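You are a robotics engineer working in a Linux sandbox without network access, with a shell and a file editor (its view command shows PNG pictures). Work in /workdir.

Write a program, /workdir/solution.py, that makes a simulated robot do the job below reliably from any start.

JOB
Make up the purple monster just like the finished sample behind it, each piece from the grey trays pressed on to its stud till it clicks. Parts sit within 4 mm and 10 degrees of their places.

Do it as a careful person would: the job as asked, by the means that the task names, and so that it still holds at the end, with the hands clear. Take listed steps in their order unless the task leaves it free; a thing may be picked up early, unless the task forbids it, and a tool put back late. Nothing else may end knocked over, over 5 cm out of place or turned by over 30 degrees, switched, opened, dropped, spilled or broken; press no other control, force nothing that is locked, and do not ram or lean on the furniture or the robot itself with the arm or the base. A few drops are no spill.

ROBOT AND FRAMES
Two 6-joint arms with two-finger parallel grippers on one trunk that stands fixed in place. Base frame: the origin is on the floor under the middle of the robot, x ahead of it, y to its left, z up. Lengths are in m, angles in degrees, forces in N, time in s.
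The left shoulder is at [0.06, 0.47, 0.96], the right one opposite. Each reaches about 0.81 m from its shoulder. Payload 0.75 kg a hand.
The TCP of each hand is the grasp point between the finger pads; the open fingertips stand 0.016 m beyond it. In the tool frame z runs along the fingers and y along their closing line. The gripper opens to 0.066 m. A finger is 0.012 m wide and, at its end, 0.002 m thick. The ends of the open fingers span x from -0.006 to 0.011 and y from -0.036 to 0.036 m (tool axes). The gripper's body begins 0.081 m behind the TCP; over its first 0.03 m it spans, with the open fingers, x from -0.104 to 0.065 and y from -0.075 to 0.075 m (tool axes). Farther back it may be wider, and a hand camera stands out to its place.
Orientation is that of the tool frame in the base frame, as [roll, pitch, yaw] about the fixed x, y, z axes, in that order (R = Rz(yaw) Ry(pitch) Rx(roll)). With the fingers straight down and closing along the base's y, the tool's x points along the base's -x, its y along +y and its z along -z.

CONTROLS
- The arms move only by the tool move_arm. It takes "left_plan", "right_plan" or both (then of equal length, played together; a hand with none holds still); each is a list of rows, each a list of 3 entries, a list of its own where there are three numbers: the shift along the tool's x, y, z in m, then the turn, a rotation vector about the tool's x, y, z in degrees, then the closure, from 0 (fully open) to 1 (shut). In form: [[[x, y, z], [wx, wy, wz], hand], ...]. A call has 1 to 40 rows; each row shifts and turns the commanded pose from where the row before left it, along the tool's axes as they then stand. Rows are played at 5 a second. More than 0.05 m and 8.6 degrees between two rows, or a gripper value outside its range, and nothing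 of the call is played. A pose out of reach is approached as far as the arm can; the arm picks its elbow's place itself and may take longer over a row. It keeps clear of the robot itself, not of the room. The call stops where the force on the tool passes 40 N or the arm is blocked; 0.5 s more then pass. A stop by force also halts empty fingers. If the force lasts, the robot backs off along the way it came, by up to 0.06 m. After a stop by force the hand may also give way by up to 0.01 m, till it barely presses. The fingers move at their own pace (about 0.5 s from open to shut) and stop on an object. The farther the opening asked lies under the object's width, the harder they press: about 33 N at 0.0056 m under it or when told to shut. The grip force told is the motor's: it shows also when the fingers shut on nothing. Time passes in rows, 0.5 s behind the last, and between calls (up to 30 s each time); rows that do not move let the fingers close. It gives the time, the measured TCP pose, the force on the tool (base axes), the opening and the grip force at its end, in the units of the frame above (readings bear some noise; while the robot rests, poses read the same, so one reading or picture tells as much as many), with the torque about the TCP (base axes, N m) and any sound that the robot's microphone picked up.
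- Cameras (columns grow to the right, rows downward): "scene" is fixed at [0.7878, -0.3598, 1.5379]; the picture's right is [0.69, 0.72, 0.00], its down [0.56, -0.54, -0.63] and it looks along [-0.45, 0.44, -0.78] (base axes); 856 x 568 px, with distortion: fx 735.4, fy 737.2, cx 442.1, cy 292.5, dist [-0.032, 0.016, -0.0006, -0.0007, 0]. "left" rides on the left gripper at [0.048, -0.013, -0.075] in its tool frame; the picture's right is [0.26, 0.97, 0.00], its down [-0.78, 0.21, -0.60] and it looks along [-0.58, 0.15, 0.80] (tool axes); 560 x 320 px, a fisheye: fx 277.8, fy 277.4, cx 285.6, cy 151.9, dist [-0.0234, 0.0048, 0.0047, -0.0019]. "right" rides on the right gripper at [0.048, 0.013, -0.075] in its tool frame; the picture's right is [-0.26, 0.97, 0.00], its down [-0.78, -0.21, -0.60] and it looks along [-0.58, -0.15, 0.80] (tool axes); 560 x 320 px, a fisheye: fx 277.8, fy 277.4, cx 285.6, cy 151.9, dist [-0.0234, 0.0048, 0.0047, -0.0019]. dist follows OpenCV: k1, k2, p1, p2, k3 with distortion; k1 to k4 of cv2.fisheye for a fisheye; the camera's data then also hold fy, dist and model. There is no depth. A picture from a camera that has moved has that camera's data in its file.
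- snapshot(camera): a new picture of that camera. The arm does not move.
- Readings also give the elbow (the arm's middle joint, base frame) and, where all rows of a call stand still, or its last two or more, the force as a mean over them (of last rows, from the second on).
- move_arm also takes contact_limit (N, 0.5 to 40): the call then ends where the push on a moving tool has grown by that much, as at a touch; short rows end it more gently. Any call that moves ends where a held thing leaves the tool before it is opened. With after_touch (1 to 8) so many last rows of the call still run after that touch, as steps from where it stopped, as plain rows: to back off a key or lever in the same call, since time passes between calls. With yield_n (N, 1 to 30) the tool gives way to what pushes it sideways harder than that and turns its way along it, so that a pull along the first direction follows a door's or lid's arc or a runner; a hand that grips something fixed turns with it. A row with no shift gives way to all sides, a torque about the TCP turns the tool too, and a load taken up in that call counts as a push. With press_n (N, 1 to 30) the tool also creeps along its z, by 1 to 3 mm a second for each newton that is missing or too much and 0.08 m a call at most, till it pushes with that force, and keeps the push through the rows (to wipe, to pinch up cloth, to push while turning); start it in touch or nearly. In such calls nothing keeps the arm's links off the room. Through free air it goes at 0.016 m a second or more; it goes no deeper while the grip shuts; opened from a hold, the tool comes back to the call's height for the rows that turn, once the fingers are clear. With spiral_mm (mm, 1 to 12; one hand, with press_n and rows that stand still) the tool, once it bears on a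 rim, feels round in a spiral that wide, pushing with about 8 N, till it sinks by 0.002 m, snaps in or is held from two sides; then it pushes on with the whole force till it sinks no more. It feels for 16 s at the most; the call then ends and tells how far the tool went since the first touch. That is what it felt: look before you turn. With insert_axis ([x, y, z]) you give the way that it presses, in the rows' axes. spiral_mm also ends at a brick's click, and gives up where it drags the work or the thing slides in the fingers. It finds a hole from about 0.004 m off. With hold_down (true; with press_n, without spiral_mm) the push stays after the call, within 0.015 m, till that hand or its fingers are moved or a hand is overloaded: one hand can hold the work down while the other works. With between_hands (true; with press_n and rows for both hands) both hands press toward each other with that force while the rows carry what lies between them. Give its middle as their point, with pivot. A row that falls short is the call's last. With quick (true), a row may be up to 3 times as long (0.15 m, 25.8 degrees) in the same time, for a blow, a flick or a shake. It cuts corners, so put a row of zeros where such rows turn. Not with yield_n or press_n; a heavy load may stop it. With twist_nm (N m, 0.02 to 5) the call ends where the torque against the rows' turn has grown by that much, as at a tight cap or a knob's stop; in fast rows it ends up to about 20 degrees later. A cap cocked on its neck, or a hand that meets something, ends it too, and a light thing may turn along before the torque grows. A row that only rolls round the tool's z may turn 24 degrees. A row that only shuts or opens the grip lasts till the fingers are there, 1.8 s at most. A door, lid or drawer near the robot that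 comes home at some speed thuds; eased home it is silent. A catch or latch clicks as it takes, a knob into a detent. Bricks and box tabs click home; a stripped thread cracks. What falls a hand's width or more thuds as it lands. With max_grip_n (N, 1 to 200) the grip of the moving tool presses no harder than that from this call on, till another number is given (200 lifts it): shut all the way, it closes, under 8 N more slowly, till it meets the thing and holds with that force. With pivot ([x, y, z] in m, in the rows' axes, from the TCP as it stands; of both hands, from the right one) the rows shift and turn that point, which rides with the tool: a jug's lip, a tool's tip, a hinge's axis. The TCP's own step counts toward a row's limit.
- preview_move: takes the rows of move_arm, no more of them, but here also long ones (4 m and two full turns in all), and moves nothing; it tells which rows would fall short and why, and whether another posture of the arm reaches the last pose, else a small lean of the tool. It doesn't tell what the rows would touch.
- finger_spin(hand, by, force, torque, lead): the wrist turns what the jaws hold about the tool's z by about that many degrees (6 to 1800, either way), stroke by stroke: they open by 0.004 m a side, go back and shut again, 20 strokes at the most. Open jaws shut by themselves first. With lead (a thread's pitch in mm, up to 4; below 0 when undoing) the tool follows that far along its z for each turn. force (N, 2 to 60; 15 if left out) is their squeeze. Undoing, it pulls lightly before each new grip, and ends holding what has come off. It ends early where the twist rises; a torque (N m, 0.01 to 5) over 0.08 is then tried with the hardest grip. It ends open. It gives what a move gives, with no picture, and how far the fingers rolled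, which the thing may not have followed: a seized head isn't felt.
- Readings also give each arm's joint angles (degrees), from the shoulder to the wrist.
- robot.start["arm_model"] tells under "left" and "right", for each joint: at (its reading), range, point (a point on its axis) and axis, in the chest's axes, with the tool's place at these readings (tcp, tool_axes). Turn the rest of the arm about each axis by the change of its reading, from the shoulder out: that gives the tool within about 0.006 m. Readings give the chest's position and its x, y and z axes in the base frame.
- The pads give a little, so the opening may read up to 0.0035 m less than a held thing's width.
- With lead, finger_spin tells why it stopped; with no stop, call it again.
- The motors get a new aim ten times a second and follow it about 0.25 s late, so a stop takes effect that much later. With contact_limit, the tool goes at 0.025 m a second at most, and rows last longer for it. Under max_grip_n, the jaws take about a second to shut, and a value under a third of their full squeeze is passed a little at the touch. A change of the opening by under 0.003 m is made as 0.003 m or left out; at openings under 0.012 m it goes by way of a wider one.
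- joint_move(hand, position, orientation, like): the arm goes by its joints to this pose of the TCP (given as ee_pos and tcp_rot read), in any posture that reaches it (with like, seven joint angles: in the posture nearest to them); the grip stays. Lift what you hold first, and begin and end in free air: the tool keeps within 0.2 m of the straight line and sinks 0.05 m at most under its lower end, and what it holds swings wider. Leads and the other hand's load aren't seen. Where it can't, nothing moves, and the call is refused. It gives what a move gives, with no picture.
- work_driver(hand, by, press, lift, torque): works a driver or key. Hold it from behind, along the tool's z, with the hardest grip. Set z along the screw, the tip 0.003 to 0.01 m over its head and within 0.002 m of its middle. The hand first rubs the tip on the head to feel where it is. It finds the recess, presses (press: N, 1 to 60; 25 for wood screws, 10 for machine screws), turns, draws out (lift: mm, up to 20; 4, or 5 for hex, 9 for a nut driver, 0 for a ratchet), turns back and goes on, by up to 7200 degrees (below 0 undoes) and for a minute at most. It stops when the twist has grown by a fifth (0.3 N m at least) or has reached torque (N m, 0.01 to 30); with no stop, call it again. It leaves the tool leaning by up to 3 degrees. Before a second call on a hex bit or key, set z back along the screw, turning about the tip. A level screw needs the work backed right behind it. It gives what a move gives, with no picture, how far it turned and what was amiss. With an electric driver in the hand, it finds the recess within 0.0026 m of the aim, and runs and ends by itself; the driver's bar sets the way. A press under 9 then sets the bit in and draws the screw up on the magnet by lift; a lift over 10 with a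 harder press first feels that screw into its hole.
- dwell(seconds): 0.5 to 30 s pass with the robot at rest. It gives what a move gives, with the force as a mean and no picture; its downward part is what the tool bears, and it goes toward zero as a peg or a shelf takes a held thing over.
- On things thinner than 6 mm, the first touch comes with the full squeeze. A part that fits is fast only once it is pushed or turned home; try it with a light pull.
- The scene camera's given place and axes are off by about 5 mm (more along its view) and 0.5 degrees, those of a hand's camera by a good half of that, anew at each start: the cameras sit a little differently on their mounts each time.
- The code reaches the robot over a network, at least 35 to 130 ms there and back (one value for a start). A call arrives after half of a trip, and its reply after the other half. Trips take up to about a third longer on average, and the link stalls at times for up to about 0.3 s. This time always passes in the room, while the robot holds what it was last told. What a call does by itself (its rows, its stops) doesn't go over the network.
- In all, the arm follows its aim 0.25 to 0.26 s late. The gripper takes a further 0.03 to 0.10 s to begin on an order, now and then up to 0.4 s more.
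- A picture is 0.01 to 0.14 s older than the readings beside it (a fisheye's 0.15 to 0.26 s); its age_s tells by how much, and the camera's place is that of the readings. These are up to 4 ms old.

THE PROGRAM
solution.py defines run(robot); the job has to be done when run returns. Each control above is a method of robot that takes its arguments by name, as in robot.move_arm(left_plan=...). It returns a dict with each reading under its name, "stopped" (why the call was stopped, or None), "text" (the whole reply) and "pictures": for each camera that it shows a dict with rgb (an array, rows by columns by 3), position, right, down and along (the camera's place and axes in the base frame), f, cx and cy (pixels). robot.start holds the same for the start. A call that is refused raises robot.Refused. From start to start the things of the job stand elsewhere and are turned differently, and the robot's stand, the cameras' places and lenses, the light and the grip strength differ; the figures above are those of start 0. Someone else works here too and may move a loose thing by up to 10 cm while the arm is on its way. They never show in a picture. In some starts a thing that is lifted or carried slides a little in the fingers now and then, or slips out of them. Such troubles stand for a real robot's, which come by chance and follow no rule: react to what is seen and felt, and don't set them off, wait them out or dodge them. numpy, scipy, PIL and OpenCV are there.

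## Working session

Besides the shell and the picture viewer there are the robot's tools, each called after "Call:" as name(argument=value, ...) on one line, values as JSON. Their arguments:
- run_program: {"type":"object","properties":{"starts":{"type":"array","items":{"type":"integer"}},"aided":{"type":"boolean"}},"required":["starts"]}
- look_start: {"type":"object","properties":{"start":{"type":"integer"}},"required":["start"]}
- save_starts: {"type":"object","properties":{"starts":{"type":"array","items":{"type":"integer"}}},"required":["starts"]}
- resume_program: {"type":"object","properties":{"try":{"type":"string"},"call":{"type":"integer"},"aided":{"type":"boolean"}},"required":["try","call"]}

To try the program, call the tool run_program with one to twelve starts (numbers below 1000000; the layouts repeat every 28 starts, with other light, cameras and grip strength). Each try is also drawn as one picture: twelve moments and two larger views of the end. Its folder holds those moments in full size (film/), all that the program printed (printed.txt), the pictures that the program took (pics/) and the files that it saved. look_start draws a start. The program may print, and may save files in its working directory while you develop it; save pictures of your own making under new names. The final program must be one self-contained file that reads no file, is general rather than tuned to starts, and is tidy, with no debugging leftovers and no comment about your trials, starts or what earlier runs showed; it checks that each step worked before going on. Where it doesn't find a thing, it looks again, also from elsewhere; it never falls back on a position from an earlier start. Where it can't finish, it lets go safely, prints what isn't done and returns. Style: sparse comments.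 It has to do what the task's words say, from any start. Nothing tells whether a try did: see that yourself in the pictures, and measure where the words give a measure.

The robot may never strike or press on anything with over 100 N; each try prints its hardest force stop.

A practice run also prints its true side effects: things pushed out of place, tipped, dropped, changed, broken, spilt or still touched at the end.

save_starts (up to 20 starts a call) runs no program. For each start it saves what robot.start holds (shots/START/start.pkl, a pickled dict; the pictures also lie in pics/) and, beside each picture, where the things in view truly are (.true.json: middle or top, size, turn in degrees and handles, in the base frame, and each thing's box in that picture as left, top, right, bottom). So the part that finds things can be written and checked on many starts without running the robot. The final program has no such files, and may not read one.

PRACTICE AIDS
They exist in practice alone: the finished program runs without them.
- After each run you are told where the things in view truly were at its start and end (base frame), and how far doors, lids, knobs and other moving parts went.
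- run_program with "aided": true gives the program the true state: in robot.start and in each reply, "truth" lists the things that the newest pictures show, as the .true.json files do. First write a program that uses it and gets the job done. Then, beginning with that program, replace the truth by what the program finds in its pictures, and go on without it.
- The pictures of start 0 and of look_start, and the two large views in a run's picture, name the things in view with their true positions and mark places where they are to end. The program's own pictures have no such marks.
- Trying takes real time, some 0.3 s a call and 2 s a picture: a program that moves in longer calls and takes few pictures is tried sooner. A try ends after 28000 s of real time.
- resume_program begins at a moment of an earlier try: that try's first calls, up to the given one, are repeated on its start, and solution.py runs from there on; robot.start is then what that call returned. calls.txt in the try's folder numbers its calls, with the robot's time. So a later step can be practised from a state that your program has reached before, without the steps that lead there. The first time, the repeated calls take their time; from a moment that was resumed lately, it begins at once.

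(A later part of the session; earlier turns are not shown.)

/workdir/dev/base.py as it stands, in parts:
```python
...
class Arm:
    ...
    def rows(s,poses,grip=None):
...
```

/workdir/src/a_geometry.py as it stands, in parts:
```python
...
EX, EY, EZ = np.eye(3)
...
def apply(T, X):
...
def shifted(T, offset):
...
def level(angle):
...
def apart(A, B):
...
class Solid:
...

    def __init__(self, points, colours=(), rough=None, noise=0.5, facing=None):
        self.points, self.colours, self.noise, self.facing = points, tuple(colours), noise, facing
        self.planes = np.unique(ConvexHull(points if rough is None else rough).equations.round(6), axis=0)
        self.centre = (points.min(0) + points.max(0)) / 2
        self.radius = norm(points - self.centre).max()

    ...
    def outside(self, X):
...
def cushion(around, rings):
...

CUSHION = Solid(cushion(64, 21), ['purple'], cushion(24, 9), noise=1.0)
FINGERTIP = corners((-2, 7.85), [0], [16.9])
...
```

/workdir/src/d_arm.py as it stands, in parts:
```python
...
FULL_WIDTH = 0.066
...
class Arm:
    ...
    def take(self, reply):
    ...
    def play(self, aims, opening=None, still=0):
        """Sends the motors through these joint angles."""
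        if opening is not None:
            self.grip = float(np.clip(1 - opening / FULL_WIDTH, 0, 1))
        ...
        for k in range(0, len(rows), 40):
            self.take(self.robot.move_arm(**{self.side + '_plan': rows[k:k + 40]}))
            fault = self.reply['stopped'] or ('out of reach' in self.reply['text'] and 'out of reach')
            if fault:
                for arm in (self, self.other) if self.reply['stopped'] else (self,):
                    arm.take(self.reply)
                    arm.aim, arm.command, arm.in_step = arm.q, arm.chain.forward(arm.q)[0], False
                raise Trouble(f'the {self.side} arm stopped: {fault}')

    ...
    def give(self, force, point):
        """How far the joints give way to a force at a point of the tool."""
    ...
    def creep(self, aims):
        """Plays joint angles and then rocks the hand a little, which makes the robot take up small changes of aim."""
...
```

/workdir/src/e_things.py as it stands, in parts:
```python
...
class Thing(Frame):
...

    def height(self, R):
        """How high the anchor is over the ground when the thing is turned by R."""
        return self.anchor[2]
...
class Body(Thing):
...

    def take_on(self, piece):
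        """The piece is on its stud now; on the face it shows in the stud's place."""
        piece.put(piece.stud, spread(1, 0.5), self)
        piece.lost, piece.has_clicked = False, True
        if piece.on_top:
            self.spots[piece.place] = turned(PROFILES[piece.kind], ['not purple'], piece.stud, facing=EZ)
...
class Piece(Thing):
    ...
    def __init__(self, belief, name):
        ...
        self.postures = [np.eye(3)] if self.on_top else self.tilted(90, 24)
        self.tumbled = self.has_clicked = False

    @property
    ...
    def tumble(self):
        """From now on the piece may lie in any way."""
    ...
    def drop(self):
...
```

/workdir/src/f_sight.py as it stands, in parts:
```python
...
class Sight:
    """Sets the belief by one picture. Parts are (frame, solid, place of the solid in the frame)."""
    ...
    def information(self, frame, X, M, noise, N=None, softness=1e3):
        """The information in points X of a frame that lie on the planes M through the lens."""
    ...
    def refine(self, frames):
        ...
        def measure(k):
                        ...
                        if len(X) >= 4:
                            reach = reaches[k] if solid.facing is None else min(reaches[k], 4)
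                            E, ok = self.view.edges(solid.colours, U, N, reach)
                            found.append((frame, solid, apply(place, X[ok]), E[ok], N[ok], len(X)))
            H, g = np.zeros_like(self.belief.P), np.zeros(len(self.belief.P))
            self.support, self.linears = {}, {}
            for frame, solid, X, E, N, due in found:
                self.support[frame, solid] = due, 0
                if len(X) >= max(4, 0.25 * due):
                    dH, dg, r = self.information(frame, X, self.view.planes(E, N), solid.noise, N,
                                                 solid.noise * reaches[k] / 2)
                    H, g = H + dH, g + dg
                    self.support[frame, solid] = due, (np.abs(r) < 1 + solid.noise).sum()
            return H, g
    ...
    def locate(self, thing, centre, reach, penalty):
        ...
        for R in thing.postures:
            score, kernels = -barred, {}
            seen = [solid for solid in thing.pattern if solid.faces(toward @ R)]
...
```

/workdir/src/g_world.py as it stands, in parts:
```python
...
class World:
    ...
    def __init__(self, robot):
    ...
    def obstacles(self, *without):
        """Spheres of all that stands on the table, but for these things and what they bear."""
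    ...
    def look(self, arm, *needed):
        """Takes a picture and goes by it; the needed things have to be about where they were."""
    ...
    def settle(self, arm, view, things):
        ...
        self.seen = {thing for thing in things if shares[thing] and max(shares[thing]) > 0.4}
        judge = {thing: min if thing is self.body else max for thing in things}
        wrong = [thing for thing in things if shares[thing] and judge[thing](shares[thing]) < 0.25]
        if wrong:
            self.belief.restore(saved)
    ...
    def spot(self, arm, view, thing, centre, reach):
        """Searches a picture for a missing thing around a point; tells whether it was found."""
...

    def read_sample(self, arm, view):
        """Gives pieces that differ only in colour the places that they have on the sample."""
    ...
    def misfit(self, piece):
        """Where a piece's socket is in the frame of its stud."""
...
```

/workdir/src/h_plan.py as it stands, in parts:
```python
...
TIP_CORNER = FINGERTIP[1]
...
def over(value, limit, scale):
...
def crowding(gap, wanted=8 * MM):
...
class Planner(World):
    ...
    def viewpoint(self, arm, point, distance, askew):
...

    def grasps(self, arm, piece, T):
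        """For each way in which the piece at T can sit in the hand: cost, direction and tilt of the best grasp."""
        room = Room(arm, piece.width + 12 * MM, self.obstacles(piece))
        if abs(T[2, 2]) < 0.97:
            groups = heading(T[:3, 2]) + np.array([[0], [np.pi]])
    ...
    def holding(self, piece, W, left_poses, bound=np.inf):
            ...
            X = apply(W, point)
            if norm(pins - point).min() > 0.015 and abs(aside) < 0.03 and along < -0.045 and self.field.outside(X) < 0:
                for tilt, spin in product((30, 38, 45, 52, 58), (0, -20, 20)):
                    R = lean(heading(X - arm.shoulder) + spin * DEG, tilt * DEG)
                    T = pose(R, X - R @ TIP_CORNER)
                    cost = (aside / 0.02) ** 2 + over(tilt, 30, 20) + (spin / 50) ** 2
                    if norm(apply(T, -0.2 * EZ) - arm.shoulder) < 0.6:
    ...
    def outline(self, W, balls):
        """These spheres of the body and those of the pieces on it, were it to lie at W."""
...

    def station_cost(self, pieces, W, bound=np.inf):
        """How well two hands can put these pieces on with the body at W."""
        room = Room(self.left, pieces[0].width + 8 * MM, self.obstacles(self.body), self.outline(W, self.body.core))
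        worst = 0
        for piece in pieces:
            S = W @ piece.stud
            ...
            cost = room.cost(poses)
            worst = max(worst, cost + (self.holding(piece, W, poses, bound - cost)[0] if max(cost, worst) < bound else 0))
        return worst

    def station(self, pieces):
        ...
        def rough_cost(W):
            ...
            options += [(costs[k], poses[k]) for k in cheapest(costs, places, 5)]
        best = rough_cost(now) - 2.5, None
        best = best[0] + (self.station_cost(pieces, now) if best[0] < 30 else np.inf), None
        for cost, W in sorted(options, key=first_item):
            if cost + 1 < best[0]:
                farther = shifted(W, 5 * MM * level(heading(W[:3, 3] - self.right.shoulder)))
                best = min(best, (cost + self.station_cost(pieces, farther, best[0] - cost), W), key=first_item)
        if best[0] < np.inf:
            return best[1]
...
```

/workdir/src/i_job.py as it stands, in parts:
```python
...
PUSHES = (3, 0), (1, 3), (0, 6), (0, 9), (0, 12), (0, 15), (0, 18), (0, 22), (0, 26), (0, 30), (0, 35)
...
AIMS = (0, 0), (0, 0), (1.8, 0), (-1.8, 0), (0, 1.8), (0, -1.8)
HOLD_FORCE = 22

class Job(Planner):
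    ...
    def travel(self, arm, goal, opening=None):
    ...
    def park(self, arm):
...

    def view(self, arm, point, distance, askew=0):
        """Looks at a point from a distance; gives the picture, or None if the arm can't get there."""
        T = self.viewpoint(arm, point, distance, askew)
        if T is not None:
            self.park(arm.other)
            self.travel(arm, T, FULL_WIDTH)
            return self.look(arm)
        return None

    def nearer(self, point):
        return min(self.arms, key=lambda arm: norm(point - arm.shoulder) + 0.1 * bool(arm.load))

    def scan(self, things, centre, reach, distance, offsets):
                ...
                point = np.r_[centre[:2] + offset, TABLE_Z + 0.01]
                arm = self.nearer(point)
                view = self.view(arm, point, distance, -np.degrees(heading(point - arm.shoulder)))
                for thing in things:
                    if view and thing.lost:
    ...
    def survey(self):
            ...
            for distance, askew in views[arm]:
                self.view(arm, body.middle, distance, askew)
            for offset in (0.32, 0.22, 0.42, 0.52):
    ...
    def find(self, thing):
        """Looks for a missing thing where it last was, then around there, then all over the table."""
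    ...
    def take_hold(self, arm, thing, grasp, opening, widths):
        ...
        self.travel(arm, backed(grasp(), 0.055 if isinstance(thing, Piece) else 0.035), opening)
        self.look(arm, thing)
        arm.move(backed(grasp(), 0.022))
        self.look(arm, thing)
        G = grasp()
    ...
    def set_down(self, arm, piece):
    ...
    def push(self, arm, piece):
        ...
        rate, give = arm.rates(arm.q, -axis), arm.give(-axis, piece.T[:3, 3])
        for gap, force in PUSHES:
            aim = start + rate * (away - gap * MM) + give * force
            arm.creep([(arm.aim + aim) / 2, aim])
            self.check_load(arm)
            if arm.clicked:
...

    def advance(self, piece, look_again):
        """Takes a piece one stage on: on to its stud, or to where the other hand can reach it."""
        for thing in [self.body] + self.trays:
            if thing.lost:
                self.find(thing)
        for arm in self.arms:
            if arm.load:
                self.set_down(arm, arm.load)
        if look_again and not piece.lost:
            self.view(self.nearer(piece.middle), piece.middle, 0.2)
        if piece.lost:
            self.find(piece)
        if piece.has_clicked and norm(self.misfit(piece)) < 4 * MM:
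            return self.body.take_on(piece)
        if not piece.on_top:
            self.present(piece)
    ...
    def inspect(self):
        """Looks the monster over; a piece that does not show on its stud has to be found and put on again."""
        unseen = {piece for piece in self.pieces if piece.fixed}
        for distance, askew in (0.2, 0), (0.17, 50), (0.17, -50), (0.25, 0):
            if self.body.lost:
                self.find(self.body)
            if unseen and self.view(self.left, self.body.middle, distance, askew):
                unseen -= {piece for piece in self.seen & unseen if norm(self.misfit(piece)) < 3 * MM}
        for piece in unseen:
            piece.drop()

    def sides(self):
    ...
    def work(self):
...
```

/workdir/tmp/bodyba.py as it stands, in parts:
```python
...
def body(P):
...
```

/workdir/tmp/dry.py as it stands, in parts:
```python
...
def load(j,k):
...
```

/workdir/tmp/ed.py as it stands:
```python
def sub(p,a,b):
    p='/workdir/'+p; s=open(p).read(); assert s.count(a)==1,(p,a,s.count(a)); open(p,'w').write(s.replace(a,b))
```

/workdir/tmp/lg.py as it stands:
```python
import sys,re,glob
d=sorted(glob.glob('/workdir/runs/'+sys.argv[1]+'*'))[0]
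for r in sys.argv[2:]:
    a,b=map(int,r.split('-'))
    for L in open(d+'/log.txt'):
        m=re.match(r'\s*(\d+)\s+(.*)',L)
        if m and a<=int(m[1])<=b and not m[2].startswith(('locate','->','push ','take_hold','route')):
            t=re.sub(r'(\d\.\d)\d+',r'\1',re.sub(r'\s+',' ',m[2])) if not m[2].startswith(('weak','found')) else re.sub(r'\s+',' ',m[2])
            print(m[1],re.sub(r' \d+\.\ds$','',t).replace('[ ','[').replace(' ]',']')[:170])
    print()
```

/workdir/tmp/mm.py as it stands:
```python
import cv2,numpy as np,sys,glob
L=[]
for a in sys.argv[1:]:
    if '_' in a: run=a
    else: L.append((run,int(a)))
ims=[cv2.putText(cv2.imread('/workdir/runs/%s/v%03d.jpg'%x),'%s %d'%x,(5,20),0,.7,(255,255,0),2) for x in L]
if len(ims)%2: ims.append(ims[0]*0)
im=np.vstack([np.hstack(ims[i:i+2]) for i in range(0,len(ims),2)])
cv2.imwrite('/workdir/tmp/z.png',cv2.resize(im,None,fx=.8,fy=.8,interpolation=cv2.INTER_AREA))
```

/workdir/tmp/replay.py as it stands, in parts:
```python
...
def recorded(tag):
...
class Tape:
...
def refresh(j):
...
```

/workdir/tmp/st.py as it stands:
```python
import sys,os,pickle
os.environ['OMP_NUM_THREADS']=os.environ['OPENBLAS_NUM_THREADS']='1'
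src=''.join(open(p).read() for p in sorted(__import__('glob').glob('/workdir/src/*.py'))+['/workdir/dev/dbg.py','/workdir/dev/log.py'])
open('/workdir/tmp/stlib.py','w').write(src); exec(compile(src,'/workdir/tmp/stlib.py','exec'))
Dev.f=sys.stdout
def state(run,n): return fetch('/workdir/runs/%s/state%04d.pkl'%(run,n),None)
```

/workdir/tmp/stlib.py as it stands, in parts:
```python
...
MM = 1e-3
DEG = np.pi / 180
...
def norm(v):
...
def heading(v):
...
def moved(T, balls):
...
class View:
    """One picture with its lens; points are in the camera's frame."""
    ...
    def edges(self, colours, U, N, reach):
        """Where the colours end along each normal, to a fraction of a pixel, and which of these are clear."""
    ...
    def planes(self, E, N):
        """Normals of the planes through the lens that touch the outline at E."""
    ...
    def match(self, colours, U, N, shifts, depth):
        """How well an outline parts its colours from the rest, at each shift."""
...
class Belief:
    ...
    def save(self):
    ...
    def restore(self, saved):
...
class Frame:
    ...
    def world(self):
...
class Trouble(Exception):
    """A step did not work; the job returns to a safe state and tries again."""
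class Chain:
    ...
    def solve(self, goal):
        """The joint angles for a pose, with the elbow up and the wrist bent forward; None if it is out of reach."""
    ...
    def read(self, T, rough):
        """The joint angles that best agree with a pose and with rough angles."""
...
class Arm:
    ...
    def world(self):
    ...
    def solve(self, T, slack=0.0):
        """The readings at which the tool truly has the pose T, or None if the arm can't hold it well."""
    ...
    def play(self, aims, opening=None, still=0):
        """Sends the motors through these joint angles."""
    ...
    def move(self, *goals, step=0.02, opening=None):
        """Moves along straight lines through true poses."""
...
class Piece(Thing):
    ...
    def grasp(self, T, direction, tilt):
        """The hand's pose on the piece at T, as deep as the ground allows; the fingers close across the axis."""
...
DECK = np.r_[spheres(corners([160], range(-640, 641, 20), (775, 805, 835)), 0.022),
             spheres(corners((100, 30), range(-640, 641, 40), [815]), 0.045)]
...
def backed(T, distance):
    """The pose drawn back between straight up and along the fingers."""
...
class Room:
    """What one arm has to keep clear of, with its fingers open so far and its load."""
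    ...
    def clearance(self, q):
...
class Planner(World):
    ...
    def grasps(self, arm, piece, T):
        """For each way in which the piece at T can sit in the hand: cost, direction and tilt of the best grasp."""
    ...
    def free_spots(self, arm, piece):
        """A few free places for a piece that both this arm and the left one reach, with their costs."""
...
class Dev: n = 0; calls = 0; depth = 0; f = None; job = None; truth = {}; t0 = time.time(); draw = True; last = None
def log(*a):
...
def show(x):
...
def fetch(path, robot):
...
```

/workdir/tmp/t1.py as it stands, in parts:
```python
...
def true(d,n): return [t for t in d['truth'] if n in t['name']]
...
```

```bash
cd /workdir/tmp && python sm.py 022_start11 | cut -c1-110 | sed -n 3,20p; cat > q1.py <<'EOF'
exec(open('st.py').read())
j=state('022_start11',93); p=[p for p in j.pieces if p.name=='second ear'][0]
print(show(j.body.world), show(p.world), p.world[:3,2])
for arm in j.arms:
    g=j.grasps(arm,p,p.world); print(arm.side,[(round(c,1),round(d/DEG),round(t/DEG)) for c,d,t in g])
    print(' spots',[(round(c,1),(X/MM).round()) for c,X in j.free_spots(arm,p)])
arm=j.right
for d in heading(p.world[:3,2])+np.array([0,np.pi]):
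  for tilt in (0,10,20,30,45):
    G=p.grasp(p.world,d,tilt*DEG); q=arm.solve(G); q2=arm.solve(backed(G,.06))
    if q is None: continue
    out={}
    for name,b in [('deck',DECK),('back',j.backdrop)]+[(t.name,moved(t.world,t.balls)) for t in j.things if t is not p]:
        c=Room(arm,p.width+12*MM,b).clearance(q)
        if c<.006: out[name]=round(float(c/MM),1)
    print(round(d/DEG),tilt,np.degrees(q).round(),q2 is not None,out)
EOF
python q1.py; python lg.py 022_start12 74-86 | cut -c1-150
```

```text
29 red-handed arm True: FIND body drag Lpick17 |2.4 2.3 2.0 1.9 2.0 1.7 0.5S 
85 second ear False: !!no hand can take the second ear(85)
88 second ear True: !!no hand can take the second ear(91)
93 second ear True: !!no hand can take the second ear(95)
97 second ear True: !!no hand can take the second ear(99)
101 first horn False: drag LOST30[body] FIND body drag Lpick35 |4.4 1.5 1.4 1.2 1.1 1.0 0.6 -0.4S 
164 second horn False: Lpick43 |3.6 1.6 1.4 1.1 0.9 0.7 0.6 -0.6S 
204 yellow-handed arm False: drag drag Lpick58 |4.1 3.1 2.9 2.7 2.5 2.1 1.8 0.7S 
265 first ear False: Rpick66 down
285 first ear False: Lpick71 down
305 first ear False: Lpick76 |3.6 2.3 1.9 1.1 0.6 0.1 -1.9S 
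346 red-footed leg False: drag Lpick88 |6.0 2.6 2.3 1.9 1.5 0.9 0.3 -0.8S 
396 yellow-footed leg False: Lpick96 |6.4 5.6 2.2 1.9 1.5 1.2 -0.0S 
434 inspect:
441 second ear False: drag Rpick111 down
474 second ear False: Rpick116 down
492 second ear False: Lpick121 down
511 second ear False: Lpick126 |3.5 2.2 1.2 0.1 -1.0 -2.1 -3.8 -5.8 -7.5 10.8  |6.0 4.9 1.1 0.6 -0.5 -1.6 -3.0
<481 139 750 h61 t0> <530 4 766 h4 t86> [ 1.    0.   -0.07]
left []
 spots [(np.float64(0.5), array([495., 510., 754.])), (np.float64(0.6), array([525., 510., 754.])), (np.float64(0.7), array([510., 270., 750.])), (np.float64(0.7), array([480., 270., 750.]))]
right []
 spots [(np.float64(2.9), array([510., -15., 754.])), (np.float64(3.8), array([540.,   0., 754.])), (np.float64(3.9), array([510.,  15., 754.])), (np.float64(3.9), array([495., -75., 754.]))]
0 45 [ 53.  66.  46. -45.  50.  80.] True {'body': -7.2}
74 look 20 left <482 263 822 h64 t1> tool 0.4 0.1 body 0.7 0.7
74 advance first ear False
74 present first ear
74 station [first ear]
74 pick left first ear [-0.1 0.3]
77 look 21 left <524 41 836 h-6 t20> tool 0.7 0.1 body 0.8 -0.0
79 look 22 left <531 42 800 h-5 t20> tool 0.4 0.1 body 0.6 -0.2
83 arrive [0.9 -1.1 3.9] 3
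83 TROUBLE the fingers missed the first ear
83 recover
86 advance first ear True
```

```bash
cd /workdir/tmp && awk '$1>=77 && $1<=140' ../runs/022_start7/log.txt | grep -E "locate|look|found" | cut -c1-90 | awk '{$1=$1};1' | head -42; python mm.py 022_start7 22 23 24 27
```

```text
80 locate body 0.55 [425.27 156.48 794. ] [0. 0. 1.]
80 look 22 left <392 159 1031 h8 t1> tool 2.1 0.5 body 0.7 -0.0 held [ 0.19 -0.02 0.2
80 locate body 0.56 [425.41 155.79 794. ] [0. 0. 1.]
82 look 23 left <450 168 1028 h-1 t10> tool 0.5 0.1 body 0.1 -0.0 held [ 0.14 -0.01 -0
84 look 24 left <451 256 1036 h6 t0> tool 0.2 0.1 body 0.1 -0.0 held [-0.04 -0.01 0.1
86 locate body 0.68 [425.28 153.6 794. ] [0. 0. 1.]
86 look 25 left <337 261 1036 h-1 t0> tool 0.7 0.1 body 0.1 0.0 held [-0.03 -0.02 -0.1
86 locate body 0.64 [424.41 155.05 794. ] [0. 0. 1.]
88 look 26 left <279 168 1039 h-2 t0> tool 0.4 0.1 body 0.1 -0.0 held [ 0.22 -0. -0.
90 locate body 0.38 [425.18 157.03 794. ] [0. 0. 1.]
90 look 27 left <335 76 1040 h-5 t0> tool 1.4 0.4 body 0.4 -0.0 held [ 0.03 -0.03 -0.2
92 locate body 0.74 [425.37 157.03 794. ] [0. 0. 1.]
92 look 28 left <397 64 1031 h3 t10> tool 0.4 0.2 body 0.2 -0.0 held [-0.01 -0. 0.1
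92 locate body 0.71 [423.41 156.53 794. ] [0. 0. 1.]
95 locate body 0.55 [422.39 159.73 794. ] [0. 0. 1.]
95 look 29 right <403 -193 1080 h0 t0> tool 0.9 0.6 body 0.3 0.1 1.0s
97 locate body 0.60 [425.13 159.25 794. ] [0. 0. 1.]
97 look 30 right <350 -26 1059 h-2 t10> tool 2.0 0.7 body 0.5 -0.0 1.0s
100 locate body 0.65 [422.26 156.26 794. ] [0. 0. 1.]
100 look 31 left <383 80 1079 h6 t10> tool 0.7 0.2 body 0.1 0.0 held [-0.02 -0.01 0.15
100 locate body 0.63 [423.14 156.19 794. ] [0. 0. 1.]
102 look 32 left <441 245 1094 h5 t0> tool 0.2 0.1 body 0.1 -0.0 held [-0.11 0. 0.0
104 look 33 left <440 416 1096 h-5 t0> tool 0.3 0.1 body 0.1 0.0 held [ 0.08 -0.01 -0.1
106 look 34 left <440 572 1097 h0 t0> tool 0.3 0.1 body 0.1 0.0 held [ 0.01 -0. -0.02
108 look 35 left <440 727 1098 h2 t0> tool 0.2 0.0 body 0.0 -0.0 held [-0.1 0. 0.0
111 look 36 right <480 -178 1063 h-6 t10> tool 0.5 0.1 body 0.1 -0.0 0.9s
113 look 37 right <430 -54 1029 h6 t20> tool 1.0 0.2 body 0.2 -0.0 1.0s
116 look 38 left <458 99 1055 h-2 t20> tool 0.0 0.0 body 0.0 -0.0 held [-0.11 0. 0.
118 look 39 left <513 263 1075 h-4 t10> tool 0.1 0.1 body 0.0 0.0 held [-0.06 -0. -0.
120 look 40 left <511 422 1077 h-4 t10> tool 0.3 0.1 body 0.0 -0.0 held [-0.04 -0. 0
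122 look 41 left <512 580 1080 h-3 t10> tool 0.2 0.0 body 0.0 0.0 held [ 0.11 0. -0.
124 look 42 left <507 740 1086 h-4 t10> tool 0.0 0.0 body 0.0 0.0 held [-0.06 0. 0.
127 locate body 0.93 [424.82 159.08 794. ] [0. 0. 1.]
127 found: body 0.95 [0.93 0.75]
127 look 43 right <322 -201 1079 h5 t1> tool 2.1 0.2 body 26.2 2.6 1.1s
130 look 44 left <433 374 807 h0 t1> tool 0.7 0.1 body 1.8 -0.3 held [ 0.09 -0. 0.06
136 look 45 left <431 374 812 h-0 t2> tool 0.2 0.1 body 0.1 -0.0 0.2s
138 look 46 left <411 379 875 h-14 t0> tool 0.6 0.1 body 0.9 -0.0 0.3s
140 look 47 left <432 148 855 h-37 t0> tool 0.9 0.1 body 1.1 -0.1 0.2s
```

View /workdir/tmp/z.png

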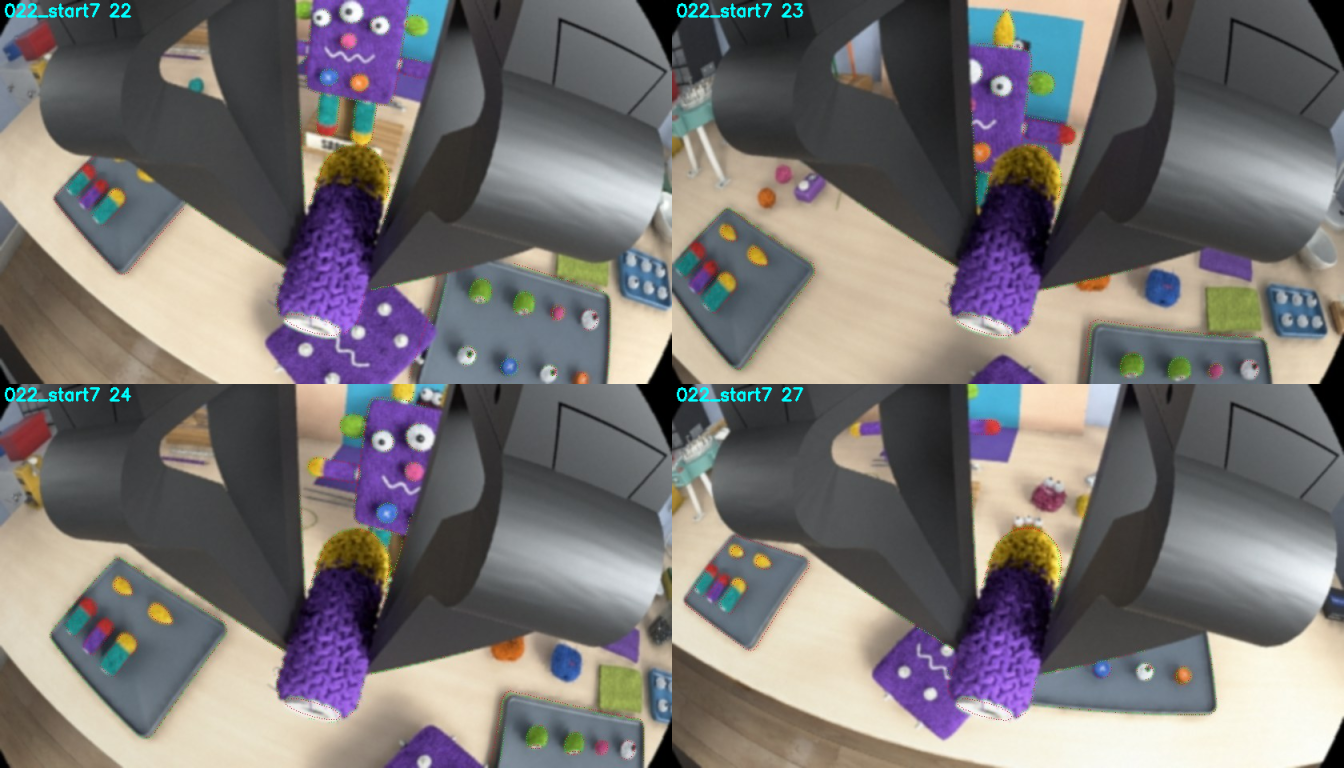

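```bash
cd /workdir/tmp && cat > slides.py <<'EOF'
import re,glob,sys,numpy as np
for d in sorted(glob.glob('/workdir/runs/'+sys.argv[1]+'*')):
    first=False; out=[]
    for L in open(d+'/log.txt'):
        if ' pick ' in L: first=True
        m=re.search(r'(\d+) +look (\d+).*held \[(.*?)\] ([\d.]+)',L)
        if m:
            v=np.array(m[3].split(),float)
            if np.linalg.norm(v)>(3 if first else 1.3) or float(m[4])>(12 if first else 6): out.append('%s%s:%s %s'%(m[2],'F'*first,v.round(1),m[4]))
            first=False
    print(d[-7:],'; '.join(out)[:500])
EOF
python slides.py 02[012]; grep -h -i "heard\|thud" ../runs/022*/log.txt | grep -v pushed | head
```

```text
_start3 197F:[-3.6  1.2 -6.2] 20.6; 210:[ 20.9   0.  -17.8] 27.1; 211:[-4.4 -0.3  0. ] 4.7; 212:[-6.  -0.   7.3] 10.0; 213:[-1.5 -0.   1.8] 0.7; 214:[-1.4 -0.   1. ] 2.4; 215:[-1.7  0.1 -0.7] 3.6; 217:[-1.4 -0.   0.6] 2.7; 223F:[1.5 0.1 9.4] 14.9; 224:[ 2.6  0.9 -9.3] 11.8
_start0 
_start1 
start11 
start12 
_start2 
_start5 
_start1 37:[ 1.  -0.1  1.1] 0.5
start10 
start11 
start12 
_start4 
_start5 104:[ 0.2 -0.  -1.6] 5.8; 171:[-0.1  0.  -1.3] 4.9; 208:[ 0.2 -0.1 -1.6] 4.8; 235:[-0.3 -0.   1.3] 6.0; 242F:[-3.1 -0.2 -0.6] 2.1; 282:[-0.1 -0.1  1.1] 8.1; 329:[ 0.3 -0.   0.8] 7.5; 380:[-0.1 -0.1  1.6] 10.1
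_start6 24F:[ 0.2 -0.4 -3.2] 2.1; 148:[ 0.5 -0.  -0.5] 7.8
_start7 
_start8 
_start9 
```

```bash
cd /workdir/tmp && for k in 1 4 6 7 8 9 10 11 12; do awk '/ inspect/{f=1} / advance| END/{f=0} f' ../runs/022_start$k/log.txt | grep -E "weak|look" | awk '{ if ($2=="look") printf "L "; else {$1="";$2=""; printf "%s ", $0} } END {print ""}' | tr -s ' ' | cut -c1-400; done
```

```text
L L L L L L L L L L L L 
L yellow-footed leg 0.96 [0.87 0.4 ] L second small eye 0.51 [0.] L L yellow-footed leg 0.97 [0.86 0.4 ] L L 
L L L L L L 
L L L L L L 
L L L L L L 
L L L L L L L 
L L L L L L 
L L L L L L L L L 
L yellow-footed leg - [0.] L L L yellow-footed leg - [0.36] L L 
```

```bash
cd /workdir/tmp && python - <<'EOF'
from ed import sub
# roughness of the cushion's outline
sub('src/a_geometry.py',"""    def __init__(self, points, colours=(), rough=None, noise=0.5, facing=None):
        self.points, self.colours, self.noise, self.facing = points, tuple(colours), noise, facing
""","""    def __init__(self, points, colours=(), rough=None, noise=0.5, facing=None, fuzz=0.0):
        self.points, self.colours, self.noise, self.facing, self.fuzz = points, tuple(colours), noise, facing, fuzz
""")
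sub('src/a_geometry.py',"cushion(24, 9), noise=1.0)","cushion(24, 9), noise=1.0, fuzz=0.55 * MM)")
sub('src/f_sight.py',"""                            reach = reaches[k] if solid.facing is None else min(reaches[k], 4)
                            E, ok = self.view.edges(solid.colours, U, N, reach)
                            found.append((frame, solid, apply(place, X[ok]), E[ok], N[ok], len(X)))
""","""                            fuzz = solid.fuzz * self.view.focus[0] / norm(apply(self.placed[index], X)).mean()
                            noise = max(solid.noise, fuzz)
                            reach = reaches[k] + 2 * (noise - solid.noise) if solid.facing is None else min(reaches[k], 4)
                            E, ok = self.view.edges(solid.colours, U, N, reach)
                            found.append((frame, solid, apply(place, X[ok]), E[ok], N[ok], len(X), noise))
""")
sub('src/f_sight.py',"""            for frame, solid, X, E, N, due in found:""","""            for frame, solid, X, E, N, due, noise in found:""")
sub('src/f_sight.py',"""                    dH, dg, r = self.information(frame, X, self.view.planes(E, N), solid.noise, N,
                                                 solid.noise * reaches[k] / 2)
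""","""                    dH, dg, r = self.information(frame, X, self.view.planes(E, N), noise, N, noise * reaches[k] / 2)
""")
sub('src/f_sight.py',"(np.abs(r) < 1 + solid.noise).sum()","(np.abs(r) < 1 + 2 * noise - solid.noise).sum()")
sub('src/g_world.py',"""        judge = {thing: min if thing is self.body else max for thing in things}
        wrong = [thing for thing in things if shares[thing] and judge[thing](shares[thing]) < 0.25]
""","""        wrong = [thing for thing in things if shares[thing] and thing.refuted_by(shares[thing])]
""")
sub('src/e_things.py',"""    def height(self, R):
        \"\"\"How high the anchor""","""    def refuted_by(self, shares):
        return max(shares) < 0.25

    def height(self, R):
        \"\"\"How high the anchor""")
sub('src/e_things.py',"""    def take_on(self, piece):""","""    def refuted_by(self, shares):
        return min(shares) < 0.25 and max(shares) < 0.7

    def take_on(self, piece):""")
# both arms take each reply
sub('src/d_arm.py',"""            self.take(self.robot.move_arm(**{self.side + '_plan': rows[k:k + 40]}))
            fault = self.reply['stopped'] or ('out of reach' in self.reply['text'] and 'out of reach')
            if fault:
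                for arm in (self, self.other) if self.reply['stopped'] else (self,):
                    arm.take(self.reply)
                    arm.aim""","""            reply = self.robot.move_arm(**{self.side + '_plan': rows[k:k + 40]})
            self.take(reply)
            self.other.take(reply)
            fault = reply['stopped'] or ('out of reach' in reply['text'] and 'out of reach')
            if fault:
                for arm in (self, self.other) if reply['stopped'] else (self,):
                    arm.aim""")
# holding
sub('src/i_job.py',"HOLD_FORCE = 22","HOLD_FORCE, FIRM_HOLD = 22, 31")
sub('src/i_job.py',"""        for gap, force in PUSHES:
            aim =""","""        for gap, force in PUSHES:
            if self.held_down is not None and force >= 22 and self.right.force < FIRM_HOLD - 3:
                self.right.creep([self.right.aim + self.right.give(-EZ, TIP_CORNER) * (FIRM_HOLD - self.right.force)])
            aim =""")
sub('src/h_plan.py',"""            if norm(pins - point).min() > 0.015 and abs(aside) < 0.03 and along < -0.045 and self.field.outside(X) < 0:
""","""            overhang = over(self.field.outside(X), 0, 0.008)
            if norm(pins - point).min() > 0.015 and abs(aside) < 0.03 and along < -0.045 and overhang < 5:
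""")
sub('src/h_plan.py',"cost = (aside / 0.02) ** 2 + over","cost = overhang + (aside / 0.02) ** 2 + over")
# stations: never a mere nudge; the next piece must stay within reach
sub('src/h_plan.py',"""    def grasps(self, arm, piece, T):
        \"\"\"For each way in which the piece at T can sit in the hand: cost, direction and tilt of the best grasp.\"\"\"
        room = Room(arm, piece.width + 12 * MM, self.obstacles(piece))
""","""    def grasps(self, arm, piece, T, *ignored):
        \"\"\"For each way in which the piece at T can sit in the hand: cost, direction and tilt of the best grasp.\"\"\"
        room = Room(arm, piece.width + 12 * MM, self.obstacles(piece, *ignored))
""")
sub('src/h_plan.py',"""    def station_cost(self, pieces, W, bound=np.inf):
        \"\"\"How well two hands can put these pieces on with the body at W.\"\"\"
        room = Room(self.left, pieces[0].width + 8 * MM, self.obstacles(self.body), self.outline(W, self.body.core))
        worst = 0
""","""    def hindrance(self, piece):
        \"\"\"A function that tells how much the body at a pose would be in the way of picking a piece up.\"\"\"
        def cost(W):
            balls = self.outline(W, self.body.balls)
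            return min([more + crowding(Room(arm, piece.width + 12 * MM, balls).clearance(q)) - least
                        for more, arm, q in ways] + [20 if ways else 0])

        ways = [(more, arm, arm.solve(piece.grasp(piece.world, *grasp))) for arm in self.arms
                for more, *grasp in self.grasps(arm, piece, piece.world, self.body)[:4]] if piece.known else []
        least = min(map(first_item, ways), default=0)
        return cost

    def station_cost(self, pieces, hindrances, W, bound=np.inf):
        \"\"\"How well two hands can fetch these pieces and put them on with the body at W.\"\"\"
        room = Room(self.left, pieces[0].width + 8 * MM, self.obstacles(self.body), self.outline(W, self.body.core))
        worst, fetching = 0, max(hindrance(W) for hindrance in hindrances)
        bound -= fetching
""")
sub('src/h_plan.py',"""if max(cost, worst) < bound else 0))
        return worst
""","""if max(cost, worst) < bound else 0))
        return worst + fetching
""")
sub('src/h_plan.py',"""        best = rough_cost(now) - 2.5, None
        best = best[0] + (self.station_cost(pieces, now) if best[0] < 30 else np.inf), None
        for cost, W in sorted(options, key=first_item):
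            if cost + 1 < best[0]:
                farther = shifted(W, 5 * MM * level(heading(W[:3, 3] - self.right.shoulder)))
                best = min(best, (cost + self.station_cost(pieces, farther, best[0] - cost), W), key=first_item)
""","""        work = partial(self.station_cost, pieces, [self.hindrance(piece) for piece in pieces])
        best = rough_cost(now) - 2.5 + (work(now) if rough_cost(now) < 32 else np.inf), None
        for cost, W in sorted(options, key=first_item):
            if cost + 1 < best[0] and np.any(np.greater(apart(W, now), (8 * MM, 6 * DEG))):
                farther = shifted(W, 5 * MM * level(heading(W[:3, 3] - self.right.shoulder)))
                best = min(best, (cost + work(farther, best[0] - cost), W), key=first_item)
""")
# searching with a free hand
sub('src/i_job.py',"""    def view(self, arm, point, distance, askew=0):
        \"\"\"Looks at a point from a distance; gives the picture, or None if the arm can't get there.\"\"\"
        T = self.viewpoint(arm, point, distance, askew)
        if T is not None:
            self.park(arm.other)
            self.travel(arm, T, FULL_WIDTH)
            return self.look(arm)
        return None

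    def nearer(self, point):
        return min(self.arms, key=lambda arm: norm(point - arm.shoulder) + 0.1 * bool(arm.load))
""","""    def view(self, point, distance, askew=None, arms=None):
        \"\"\"Looks at a point from a distance, with the handiest camera; gives the arm and its picture, if any.\"\"\"
        for arm in arms or sorted(self.arms, key=lambda arm: (bool(arm.load), norm(point - arm.shoulder))):
            ahead = -np.degrees(heading(point - arm.shoulder))
            T = self.viewpoint(arm, point, distance, ahead if askew is None else askew)
            if T is not None:
                self.park(arm.other)
                self.travel(arm, T, FULL_WIDTH)
                return arm, self.look(arm)
        return None, None
""")
sub('src/i_job.py',"""                arm = self.nearer(point)
                view = self.view(arm, point, distance, -np.degrees(heading(point - arm.shoulder)))
""","""                arm, view = self.view(point, distance)
""")
sub('src/i_job.py',"self.view(arm, body.middle, distance, askew)","self.view(body.middle, distance, askew, [arm])")
sub('src/i_job.py',"self.view(self.nearer(piece.middle), piece.middle, 0.2)","self.view(piece.middle, 0.2)")
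# inspection
sub('src/i_job.py',"""        \"\"\"Looks the monster over; a piece that does not show on its stud has to be found and put on again.\"\"\"
        unseen = {piece for piece in self.pieces if piece.fixed}
        for distance, askew in (0.2, 0), (0.17, 50), (0.17, -50), (0.25, 0):
            if self.body.lost:
                self.find(self.body)
            if unseen and self.view(self.left, self.body.middle, distance, askew):
                unseen -= {piece for piece in self.seen & unseen if norm(self.misfit(piece)) < 3 * MM}
        for piece in unseen:
            piece.drop()
""","""        \"\"\"Looks the monster over; a piece that shows to be off its stud has to be found and put on again.\"\"\"
        unseen = [piece for piece in self.pieces if piece.fixed]
        for piece in unseen:
            piece.false_places = []
        for k, askew in enumerate((0, 50, -50, 0, 30, -30)):
            self.get_ready()
            if unseen:
                self.view(unseen[k % len(unseen)].middle if k else self.body.middle, 0.17 if k else 0.2, askew)
                unseen = [piece for piece in unseen if piece not in self.seen]
        for piece in unseen:
            if len(piece.false_places) > 1:
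                piece.drop()
""")
sub('src/i_job.py',"""    def advance(self, piece, look_again):
        \"\"\"Takes a piece one stage on: on to its stud, or to where the other hand can reach it.\"\"\"
        for thing in [self.body] + self.trays:
            if thing.lost:
                self.find(thing)
        for arm in self.arms:
            if arm.load:
                self.set_down(arm, arm.load)
""","""    def get_ready(self):
        \"\"\"Finds the big things that have been moved and empties the hands.\"\"\"
        for thing in [self.body] + self.trays:
            if thing.lost:
                self.find(thing)
        for arm in self.arms:
            if arm.load:
                self.set_down(arm, arm.load)

    def advance(self, piece, look_again):
        \"\"\"Takes a piece one stage on: on to its stud, or to where the other hand can reach it.\"\"\"
        self.get_ready()
""")
sub('src/i_job.py',"""        if piece.has_clicked and norm(self.misfit(piece)) < 4 * MM:
            return self.body.take_on(piece)
""","")
sub('src/e_things.py',"        piece.lost, piece.has_clicked = False, True\n","        piece.lost = False\n")
sub('src/e_things.py',"        self.tumbled = self.has_clicked = False\n","        self.tumbled = False\n")
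EOF
cat > rr.py <<'EOF'
import sys; args=sys.argv[1:]; sys.argv=['x']
exec(open('/workdir/tmp/replay.py').read().split("if __name__")[0])
def begin(run,a):
    global start
    d,start,R=recorded(run); os.chdir('/workdir/runs/rep'); tape=Tape()
    a=max(c for c in [int(p[-8:-4]) for p in glob.glob(d+'/state*.pkl')] if c<=a)
    j=fetch(d+'/state%04d.pkl'%a,tape); refresh(j); return j,tape,R,a
EOF
python replay.py 022_start1 106-131; python lg.py rep 115-131 | cut -c1-140; python replay.py 022_start7 260-294;  python lg.py rep 285-294 | cut -c1-140
```

```text
115 weak: first small eye 0.76 [0. 0.83]
115 look 32 left <496 92 811 h-46 t0> tool 0.4 0.0 body 0.3 0.0 held [-0.3 0. -1.4] 1.7 misfit [-37.7 -142.9 -156.6]
117 look 33 left <404 322 830 h73 t6> tool 0.3 0.0 body 0.3 0.0 held [0.2 0.0 -0.4] 2.3 misfit [-55.2 -1.9 15.8]
119 look 34 right <377 174 854 h63 t53> tool 0.4 0.3 body 0.8 0.0
125 look 35 left <405 320 781 h74 t6> tool 0.3 0.0 body 0.2 0.0 held [0.1 0.0 -0.3] 1.6 misfit [-6.3 -2.9 14.6]
130 look 36 left <400 315 775 h74 t6> tool 0.4 0.0 body 0.4 0.1 held [0.0 0. 0.0] 0.9 misfit [-0.3 -0.2 8.6]

285 look 82 left <485 270 831 h52 t1> tool 0.2 0.0 body 0.3 0.1 held [0.0 -0.0 -0.5] 0.3 misfit [-56. -2.4 20.4]
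287 look 83 right <378 158 853 h43 t45> tool 0.7 0.2 body 0.4 -0.2
293 look 84 left <480 266 781 h52 t1> tool 0.2 0.0 body 0.1 -0.0 held [-0.1 0.0 -0.4] 0.1 misfit [-6.4 -0.3 14.9]
```

```bash
cd /workdir/tmp && python - <<'EOF'
from ed import sub
sub('src/f_sight.py',"score, kernels = -barred, {}","score, kernels = thing.habit(R) - barred, {}")
sub('src/e_things.py',"""    def refuted_by(self, shares):
        return max(shares) < 0.25
""","""    def refuted_by(self, shares):
        return max(shares) < 0.25

    def habit(self, R):
        \"\"\"The head start in a search of postures like the present one.\"\"\"
        return 0.0
""")
sub('src/e_things.py',"""    def height(self, R):
        return ((self.anchor""","""    def habit(self, R):
        return 0.05 * (self.known and R[:, 2] @ self.world[:3, 2] > 0.9)

    def height(self, R):
        return ((self.anchor""")
sub('src/g_world.py',"""    def read_sample(self""","""    def check_posture(self, arm, view, piece):
        \"\"\"Round pieces fit their outline whichever way they lie, so all postures are tried once more.\"\"\"
        saved, axis = self.belief.save(), piece.world[:3, 2]
        piece.tumble()
        piece.lost = True
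        if self.spot(arm, view, piece, piece.middle, 0.008) and piece.world[:3, 2] @ axis < 0.7:
            raise Trouble(f'the {piece.name} lies otherwise than thought')
        self.belief.restore(saved)

    def read_sample(self""")
sub('src/i_job.py',"""        self.look(arm, thing)
        arm.move(backed(grasp(), 0.022))
""","""        view = self.look(arm, thing)
        if isinstance(thing, Piece):
            self.check_posture(arm, view, thing)
        arm.move(backed(grasp(), 0.022))
""")
EOF
cat > q3.py <<'EOF'
exec(open('/workdir/tmp/rr.py').read())
import re
Dev.f=open('/dev/null','w'); Dev.draw=False
for run in args:
    d,start,R=recorded(run); L=open(d+'/log.txt').read().splitlines(); tape=Tape(); n=0; out=[]
    states=sorted(int(p[-8:-4]) for p in glob.glob(d+'/state*.pkl'))
    for i,l in enumerate(L):
        m=re.match(r'\s*(\d+)\s+pick (\w+) (.*?) \[',l)
        if not m or int(m[1])>900: continue
        c=int(next(x for x in L[i:] if ' look ' in x).split()[0]); a=max(s for s in states if s<=int(m[1]))
        j=fetch(d+'/state%04d.pkl'%a,tape); refresh(j); play(j,tape,R,a,c)
        p=[p for p in j.pieces if p.name==m[3]][0]; arm=getattr(j,m[2]); view=View(tape.pic); n+=1
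        if p.lost or p.parent: continue
        scores=[]; _l=Sight.locate
        def loc(s,t,ce,re_,pen):
            if re_>.0085:
                ps=t.postures; ax=t.world[:3,2]; sc=[]
                for sel in ([R_ for R_ in ps if R_[:,2]@ax>.9],[R_ for R_ in ps if R_[:,2]@ax<.7]):
                    t.postures=sel; r=_l(s,t,ce,re_,pen); sc.append(r[0])
                t.postures=ps; scores.append(sc[0]-sc[1])
            return _l(s,t,ce,re_,pen)
        Sight.locate=loc
        try: j.check_posture(arm,view,p); bad=''
        except Trouble: bad='CHALLENGE %s'%p.world[:3,2]
        Sight.locate=_l
        if bad or (scores and scores[0]<.045): out.append('%s@%d %.2f %s'%(p.name,c,scores[0] if scores else 9,bad))
    print(run,n,'; '.join(out),flush=True)
EOF
(python q3.py 022_start5 022_start4 022_start6 022_start7 > o1.txt 2>&1 &  python q3.py 022_start8 022_start9 022_start10 022_start11 022_start12 > o2.txt 2>&1; wait); cat o1.txt o2.txt | cut -c1-700
```

```text
022_start5 16 second ear@285 -0.23 CHALLENGE [ 0.97  0.23 -0.1 ]; second ear@304 -0.30 CHALLENGE [ 0.71  0.69 -0.15]; second ear@325 -0.08 CHALLENGE [ 0.7  -0.71 -0.08]; second ear@344 -0.03 CHALLENGE [0.02 0.99 0.16]; second ear@445 -0.06 CHALLENGE [-0.82  0.04 -0.57]; second ear@540 -0.01 ; second ear@634 0.01 ; second ear@857 -0.03 
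022_start4 18 blue button@395 0.04 ; orange button@440 0.04 ; nose@462 -0.03 CHALLENGE [-0.12 -0.94 -0.33]; nose@483 -0.03 CHALLENGE [-0.8  -0.01 -0.59]
022_start6 17 blue button@432 -0.01 CHALLENGE [-0.6   0.75  0.29]; orange button@476 0.01 ; nose@500 -0.01 CHALLENGE [-0.85  0.32 -0.43]
022_start7 21 blue button@619 0.02 ; orange button@653 0.03 ; orange button@673 0.01 ; nose@701 -0.09 CHALLENGE [-0.11 -0.84 -0.54]; nose@721 -0.00 CHALLENGE [-0.44 -0.9   0.04]
022_start8 18 first ear@154 0.04 ; blue button@484 -0.01 CHALLENGE [-0.62  0.75  0.2 ]; nose@562 -0.07 CHALLENGE [-0.44 -0.78 -0.44]
022_start9 19 first ear@302 0.01 ; blue button@451 -0.01 CHALLENGE [-0.75  0.63  0.2 ]; orange button@495 0.03 ; nose@522 -0.01 CHALLENGE [-0.56 -0.61 -0.56]
022_start10 18 nose@478 -0.09 CHALLENGE [-0.49 -0.75 -0.44]; nose@500 0.02 
022_start11 22 second ear@495 0.03 ; blue button@597 0.04 ; orange button@643 0.02 ; nose@675 -0.08 CHALLENGE [-0.45 -0.61 -0.65]; nose@695 0.00 
022_start12 20 blue button@459 0.03 ; orange button@484 0.03 ; orange button@504 -0.01 CHALLENGE [-0.52  0.77  0.37]; nose@526 -0.07 CHALLENGE [-0.37 -0.77 -0.53]; nose@545 -0.04 CHALLENGE [ 0.03 -0.99 -0.11]
```

```bash
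cd /workdir/tmp && python sm.py 020_start3 | tail -12 | cut -c1-200; python mm.py 020_start3 197 209 210 223
```

```text
658 first ear: Lpick130 |3.4 2.1 1.4 1.0 -0.2 -0.7 -9.9 -10.3 -21.3 10.5  LOST138[body] !!the body is not where it was(696)
701 first ear: FIND body J down drag Lpick145 |6.4 5.3 4.2 2.8 -1.4 -3.0 -4.1 -7.1S 
761 red-footed leg: drag LOST154[tray] LOST155[body] FIND body drag LOST159[body] FIND body drag Lpick164 |3.9 2.5 2.0 1.5 1.0 -0.1S 
839 yellow-footed leg: Lpick172 |3.4 2.2 2.0 1.5 0.5S 
873 blue button: Lpick180 |2.2 0.5S 
897 orange button: Lpick187 LOST190[tray] |3.3 0.7S 
923 big eye: FIND tray Rpick195 !!the big eye sits badly in the hand(936)
939 big eye: down Lpick200 LOST203[second small eye] |3.2 1.5 0.5S 
975 first small eye: Lpick207 |3.8 0.6 0.4 -0.2 -0.3 -0.6 -0.9 -1.4 -3.2 2.7  LOST218[tray] |5.4 4.1 3.7 3.6S 
1038 second small eye: FIND tray Lpick221 |2.7 0.6 -0.2 -0.2 -0.3 -0.4 -0.7 -1.4S 
1074 nose: Lpick228 |4.6 1.2 0.3S 
1098 END real 1601 cpu 161:
```

View /workdir/tmp/z.png

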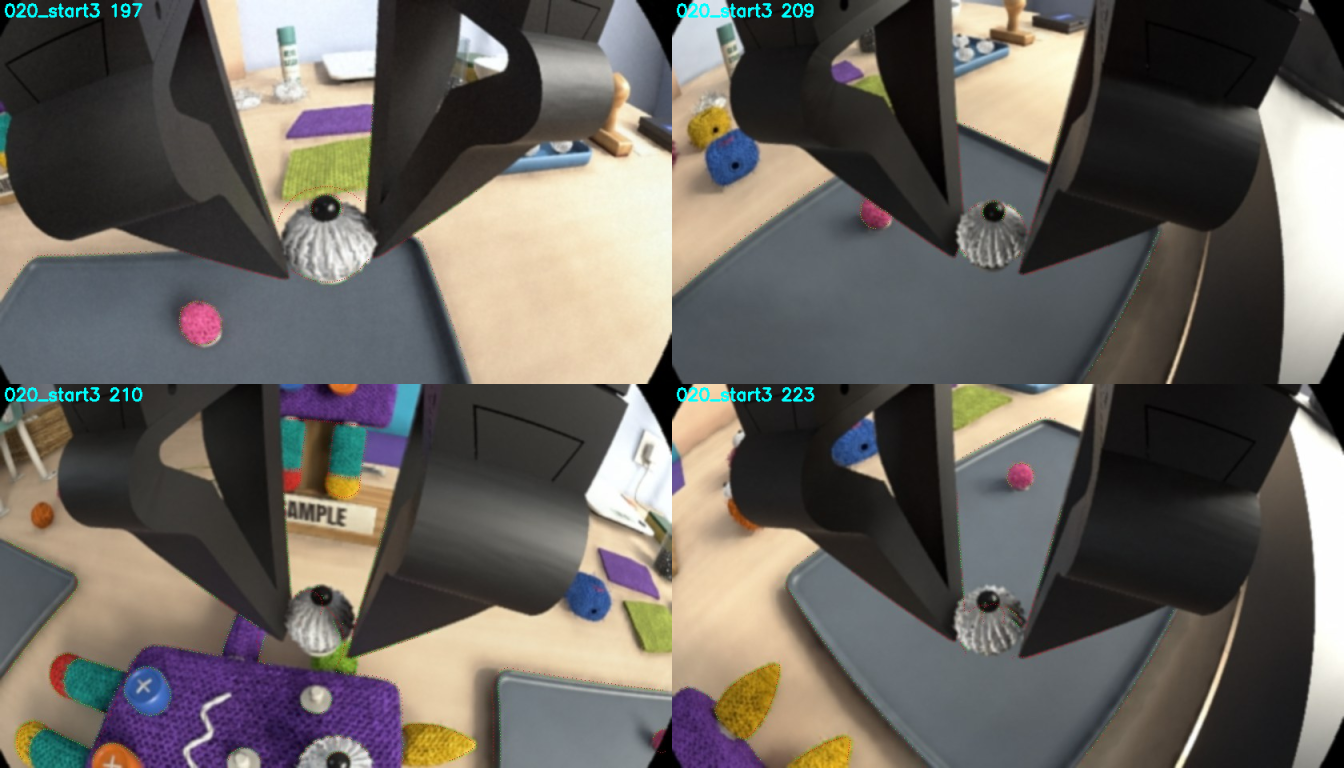

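```bash
cd /workdir/tmp && python - <<'EOF'
from ed import sub
sub('src/g_world.py',"""        piece.tumble()
        piece.lost = True
        if self.spot""","""        piece.lost = True
        if self.spot""")
import json,glob
T=json.load(open(glob.glob('/workdir/shots/0/pics/*scene*.true.json')[0]))
T=T if isinstance(T,list) else T.get('things',T)
for t in T:
    if any(k in t['name'] for k in ('nose','ear','big eye','button')): print(t)
EOF
cat lay.py | head -30
```

```text
{'name': 'monster big eye', 'centre': [0.491, -0.193, 0.766], 'size': [0.025, 0.025, 0.025], 'yaw': -88.0, 'tilt': 0, 'foot_top_z': [0.754, 0.779], 'box': [360, 487, 384, 511]}
{'name': 'monster nose', 'centre': [0.489, -0.138, 0.762], 'size': [0.017, 0.017, 0.017], 'yaw': -88.0, 'tilt': 0, 'foot_top_z': [0.754, 0.771], 'box': [399, 459, 415, 476]}
{'name': 'monster belly button', 'centre': [0.407, -0.081, 0.76], 'size': [0.019, 0.019, 0.012], 'yaw': -88.0, 'tilt': 0, 'foot_top_z': [0.754, 0.766], 'box': [389, 385, 405, 404]}
{'name': 'monster ear', 'centre': [0.485, -0.023, 0.766], 'size': [0.023, 0.023, 0.026], 'yaw': -88.0, 'tilt': 90, 'foot_top_z': [0.754, 0.777], 'box': [462, 390, 486, 414]}
{'name': 'monster belly button', 'centre': [0.411, -0.191, 0.76], 'size': [0.019, 0.019, 0.012], 'yaw': -88.0, 'tilt': 0, 'foot_top_z': [0.754, 0.766], 'box': [320, 443, 339, 462]}
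{'name': 'monster ear', 'centre': [0.487, -0.083, 0.766], 'size': [0.023, 0.023, 0.026], 'yaw': -88.0, 'tilt': 90, 'foot_top_z': [0.754, 0.777], 'box': [427, 421, 452, 446]}
import json,glob,numpy as np
def layout(s):
    T={}
    for f in glob.glob(f'/workdir/shots/{s}/pics/*.true.json'):
        for t in json.load(open(f))['things']: T[t['name'],tuple(t['centre'])]=t
    return list(T.values())
if __name__=='__main__':
  names=set()
  for s in range(28):
    T=layout(s); names|={t['name'] for t in T}
    g=lambda n:' '.join('%.2f %5.2f %4.0f'%(t['centre'][0],t['centre'][1],t['yaw']) for t in T if n in t['name']) or ' '*15
    c=lambda n:' '.join('%.2f %5.2f'%(t['centre'][0],t['centre'][1]) for t in T if n in t['name'])
    print('%2d body'%s,g('body'),'| face',g('face tray'),'| limb',g('limb tray'),'| sample',g('sample'),'| ears',c('ear'),'| big',c('big'))
  print(names); print([t for s in range(28) for t in layout(s) if 'sample' in t['name']][:1])
```

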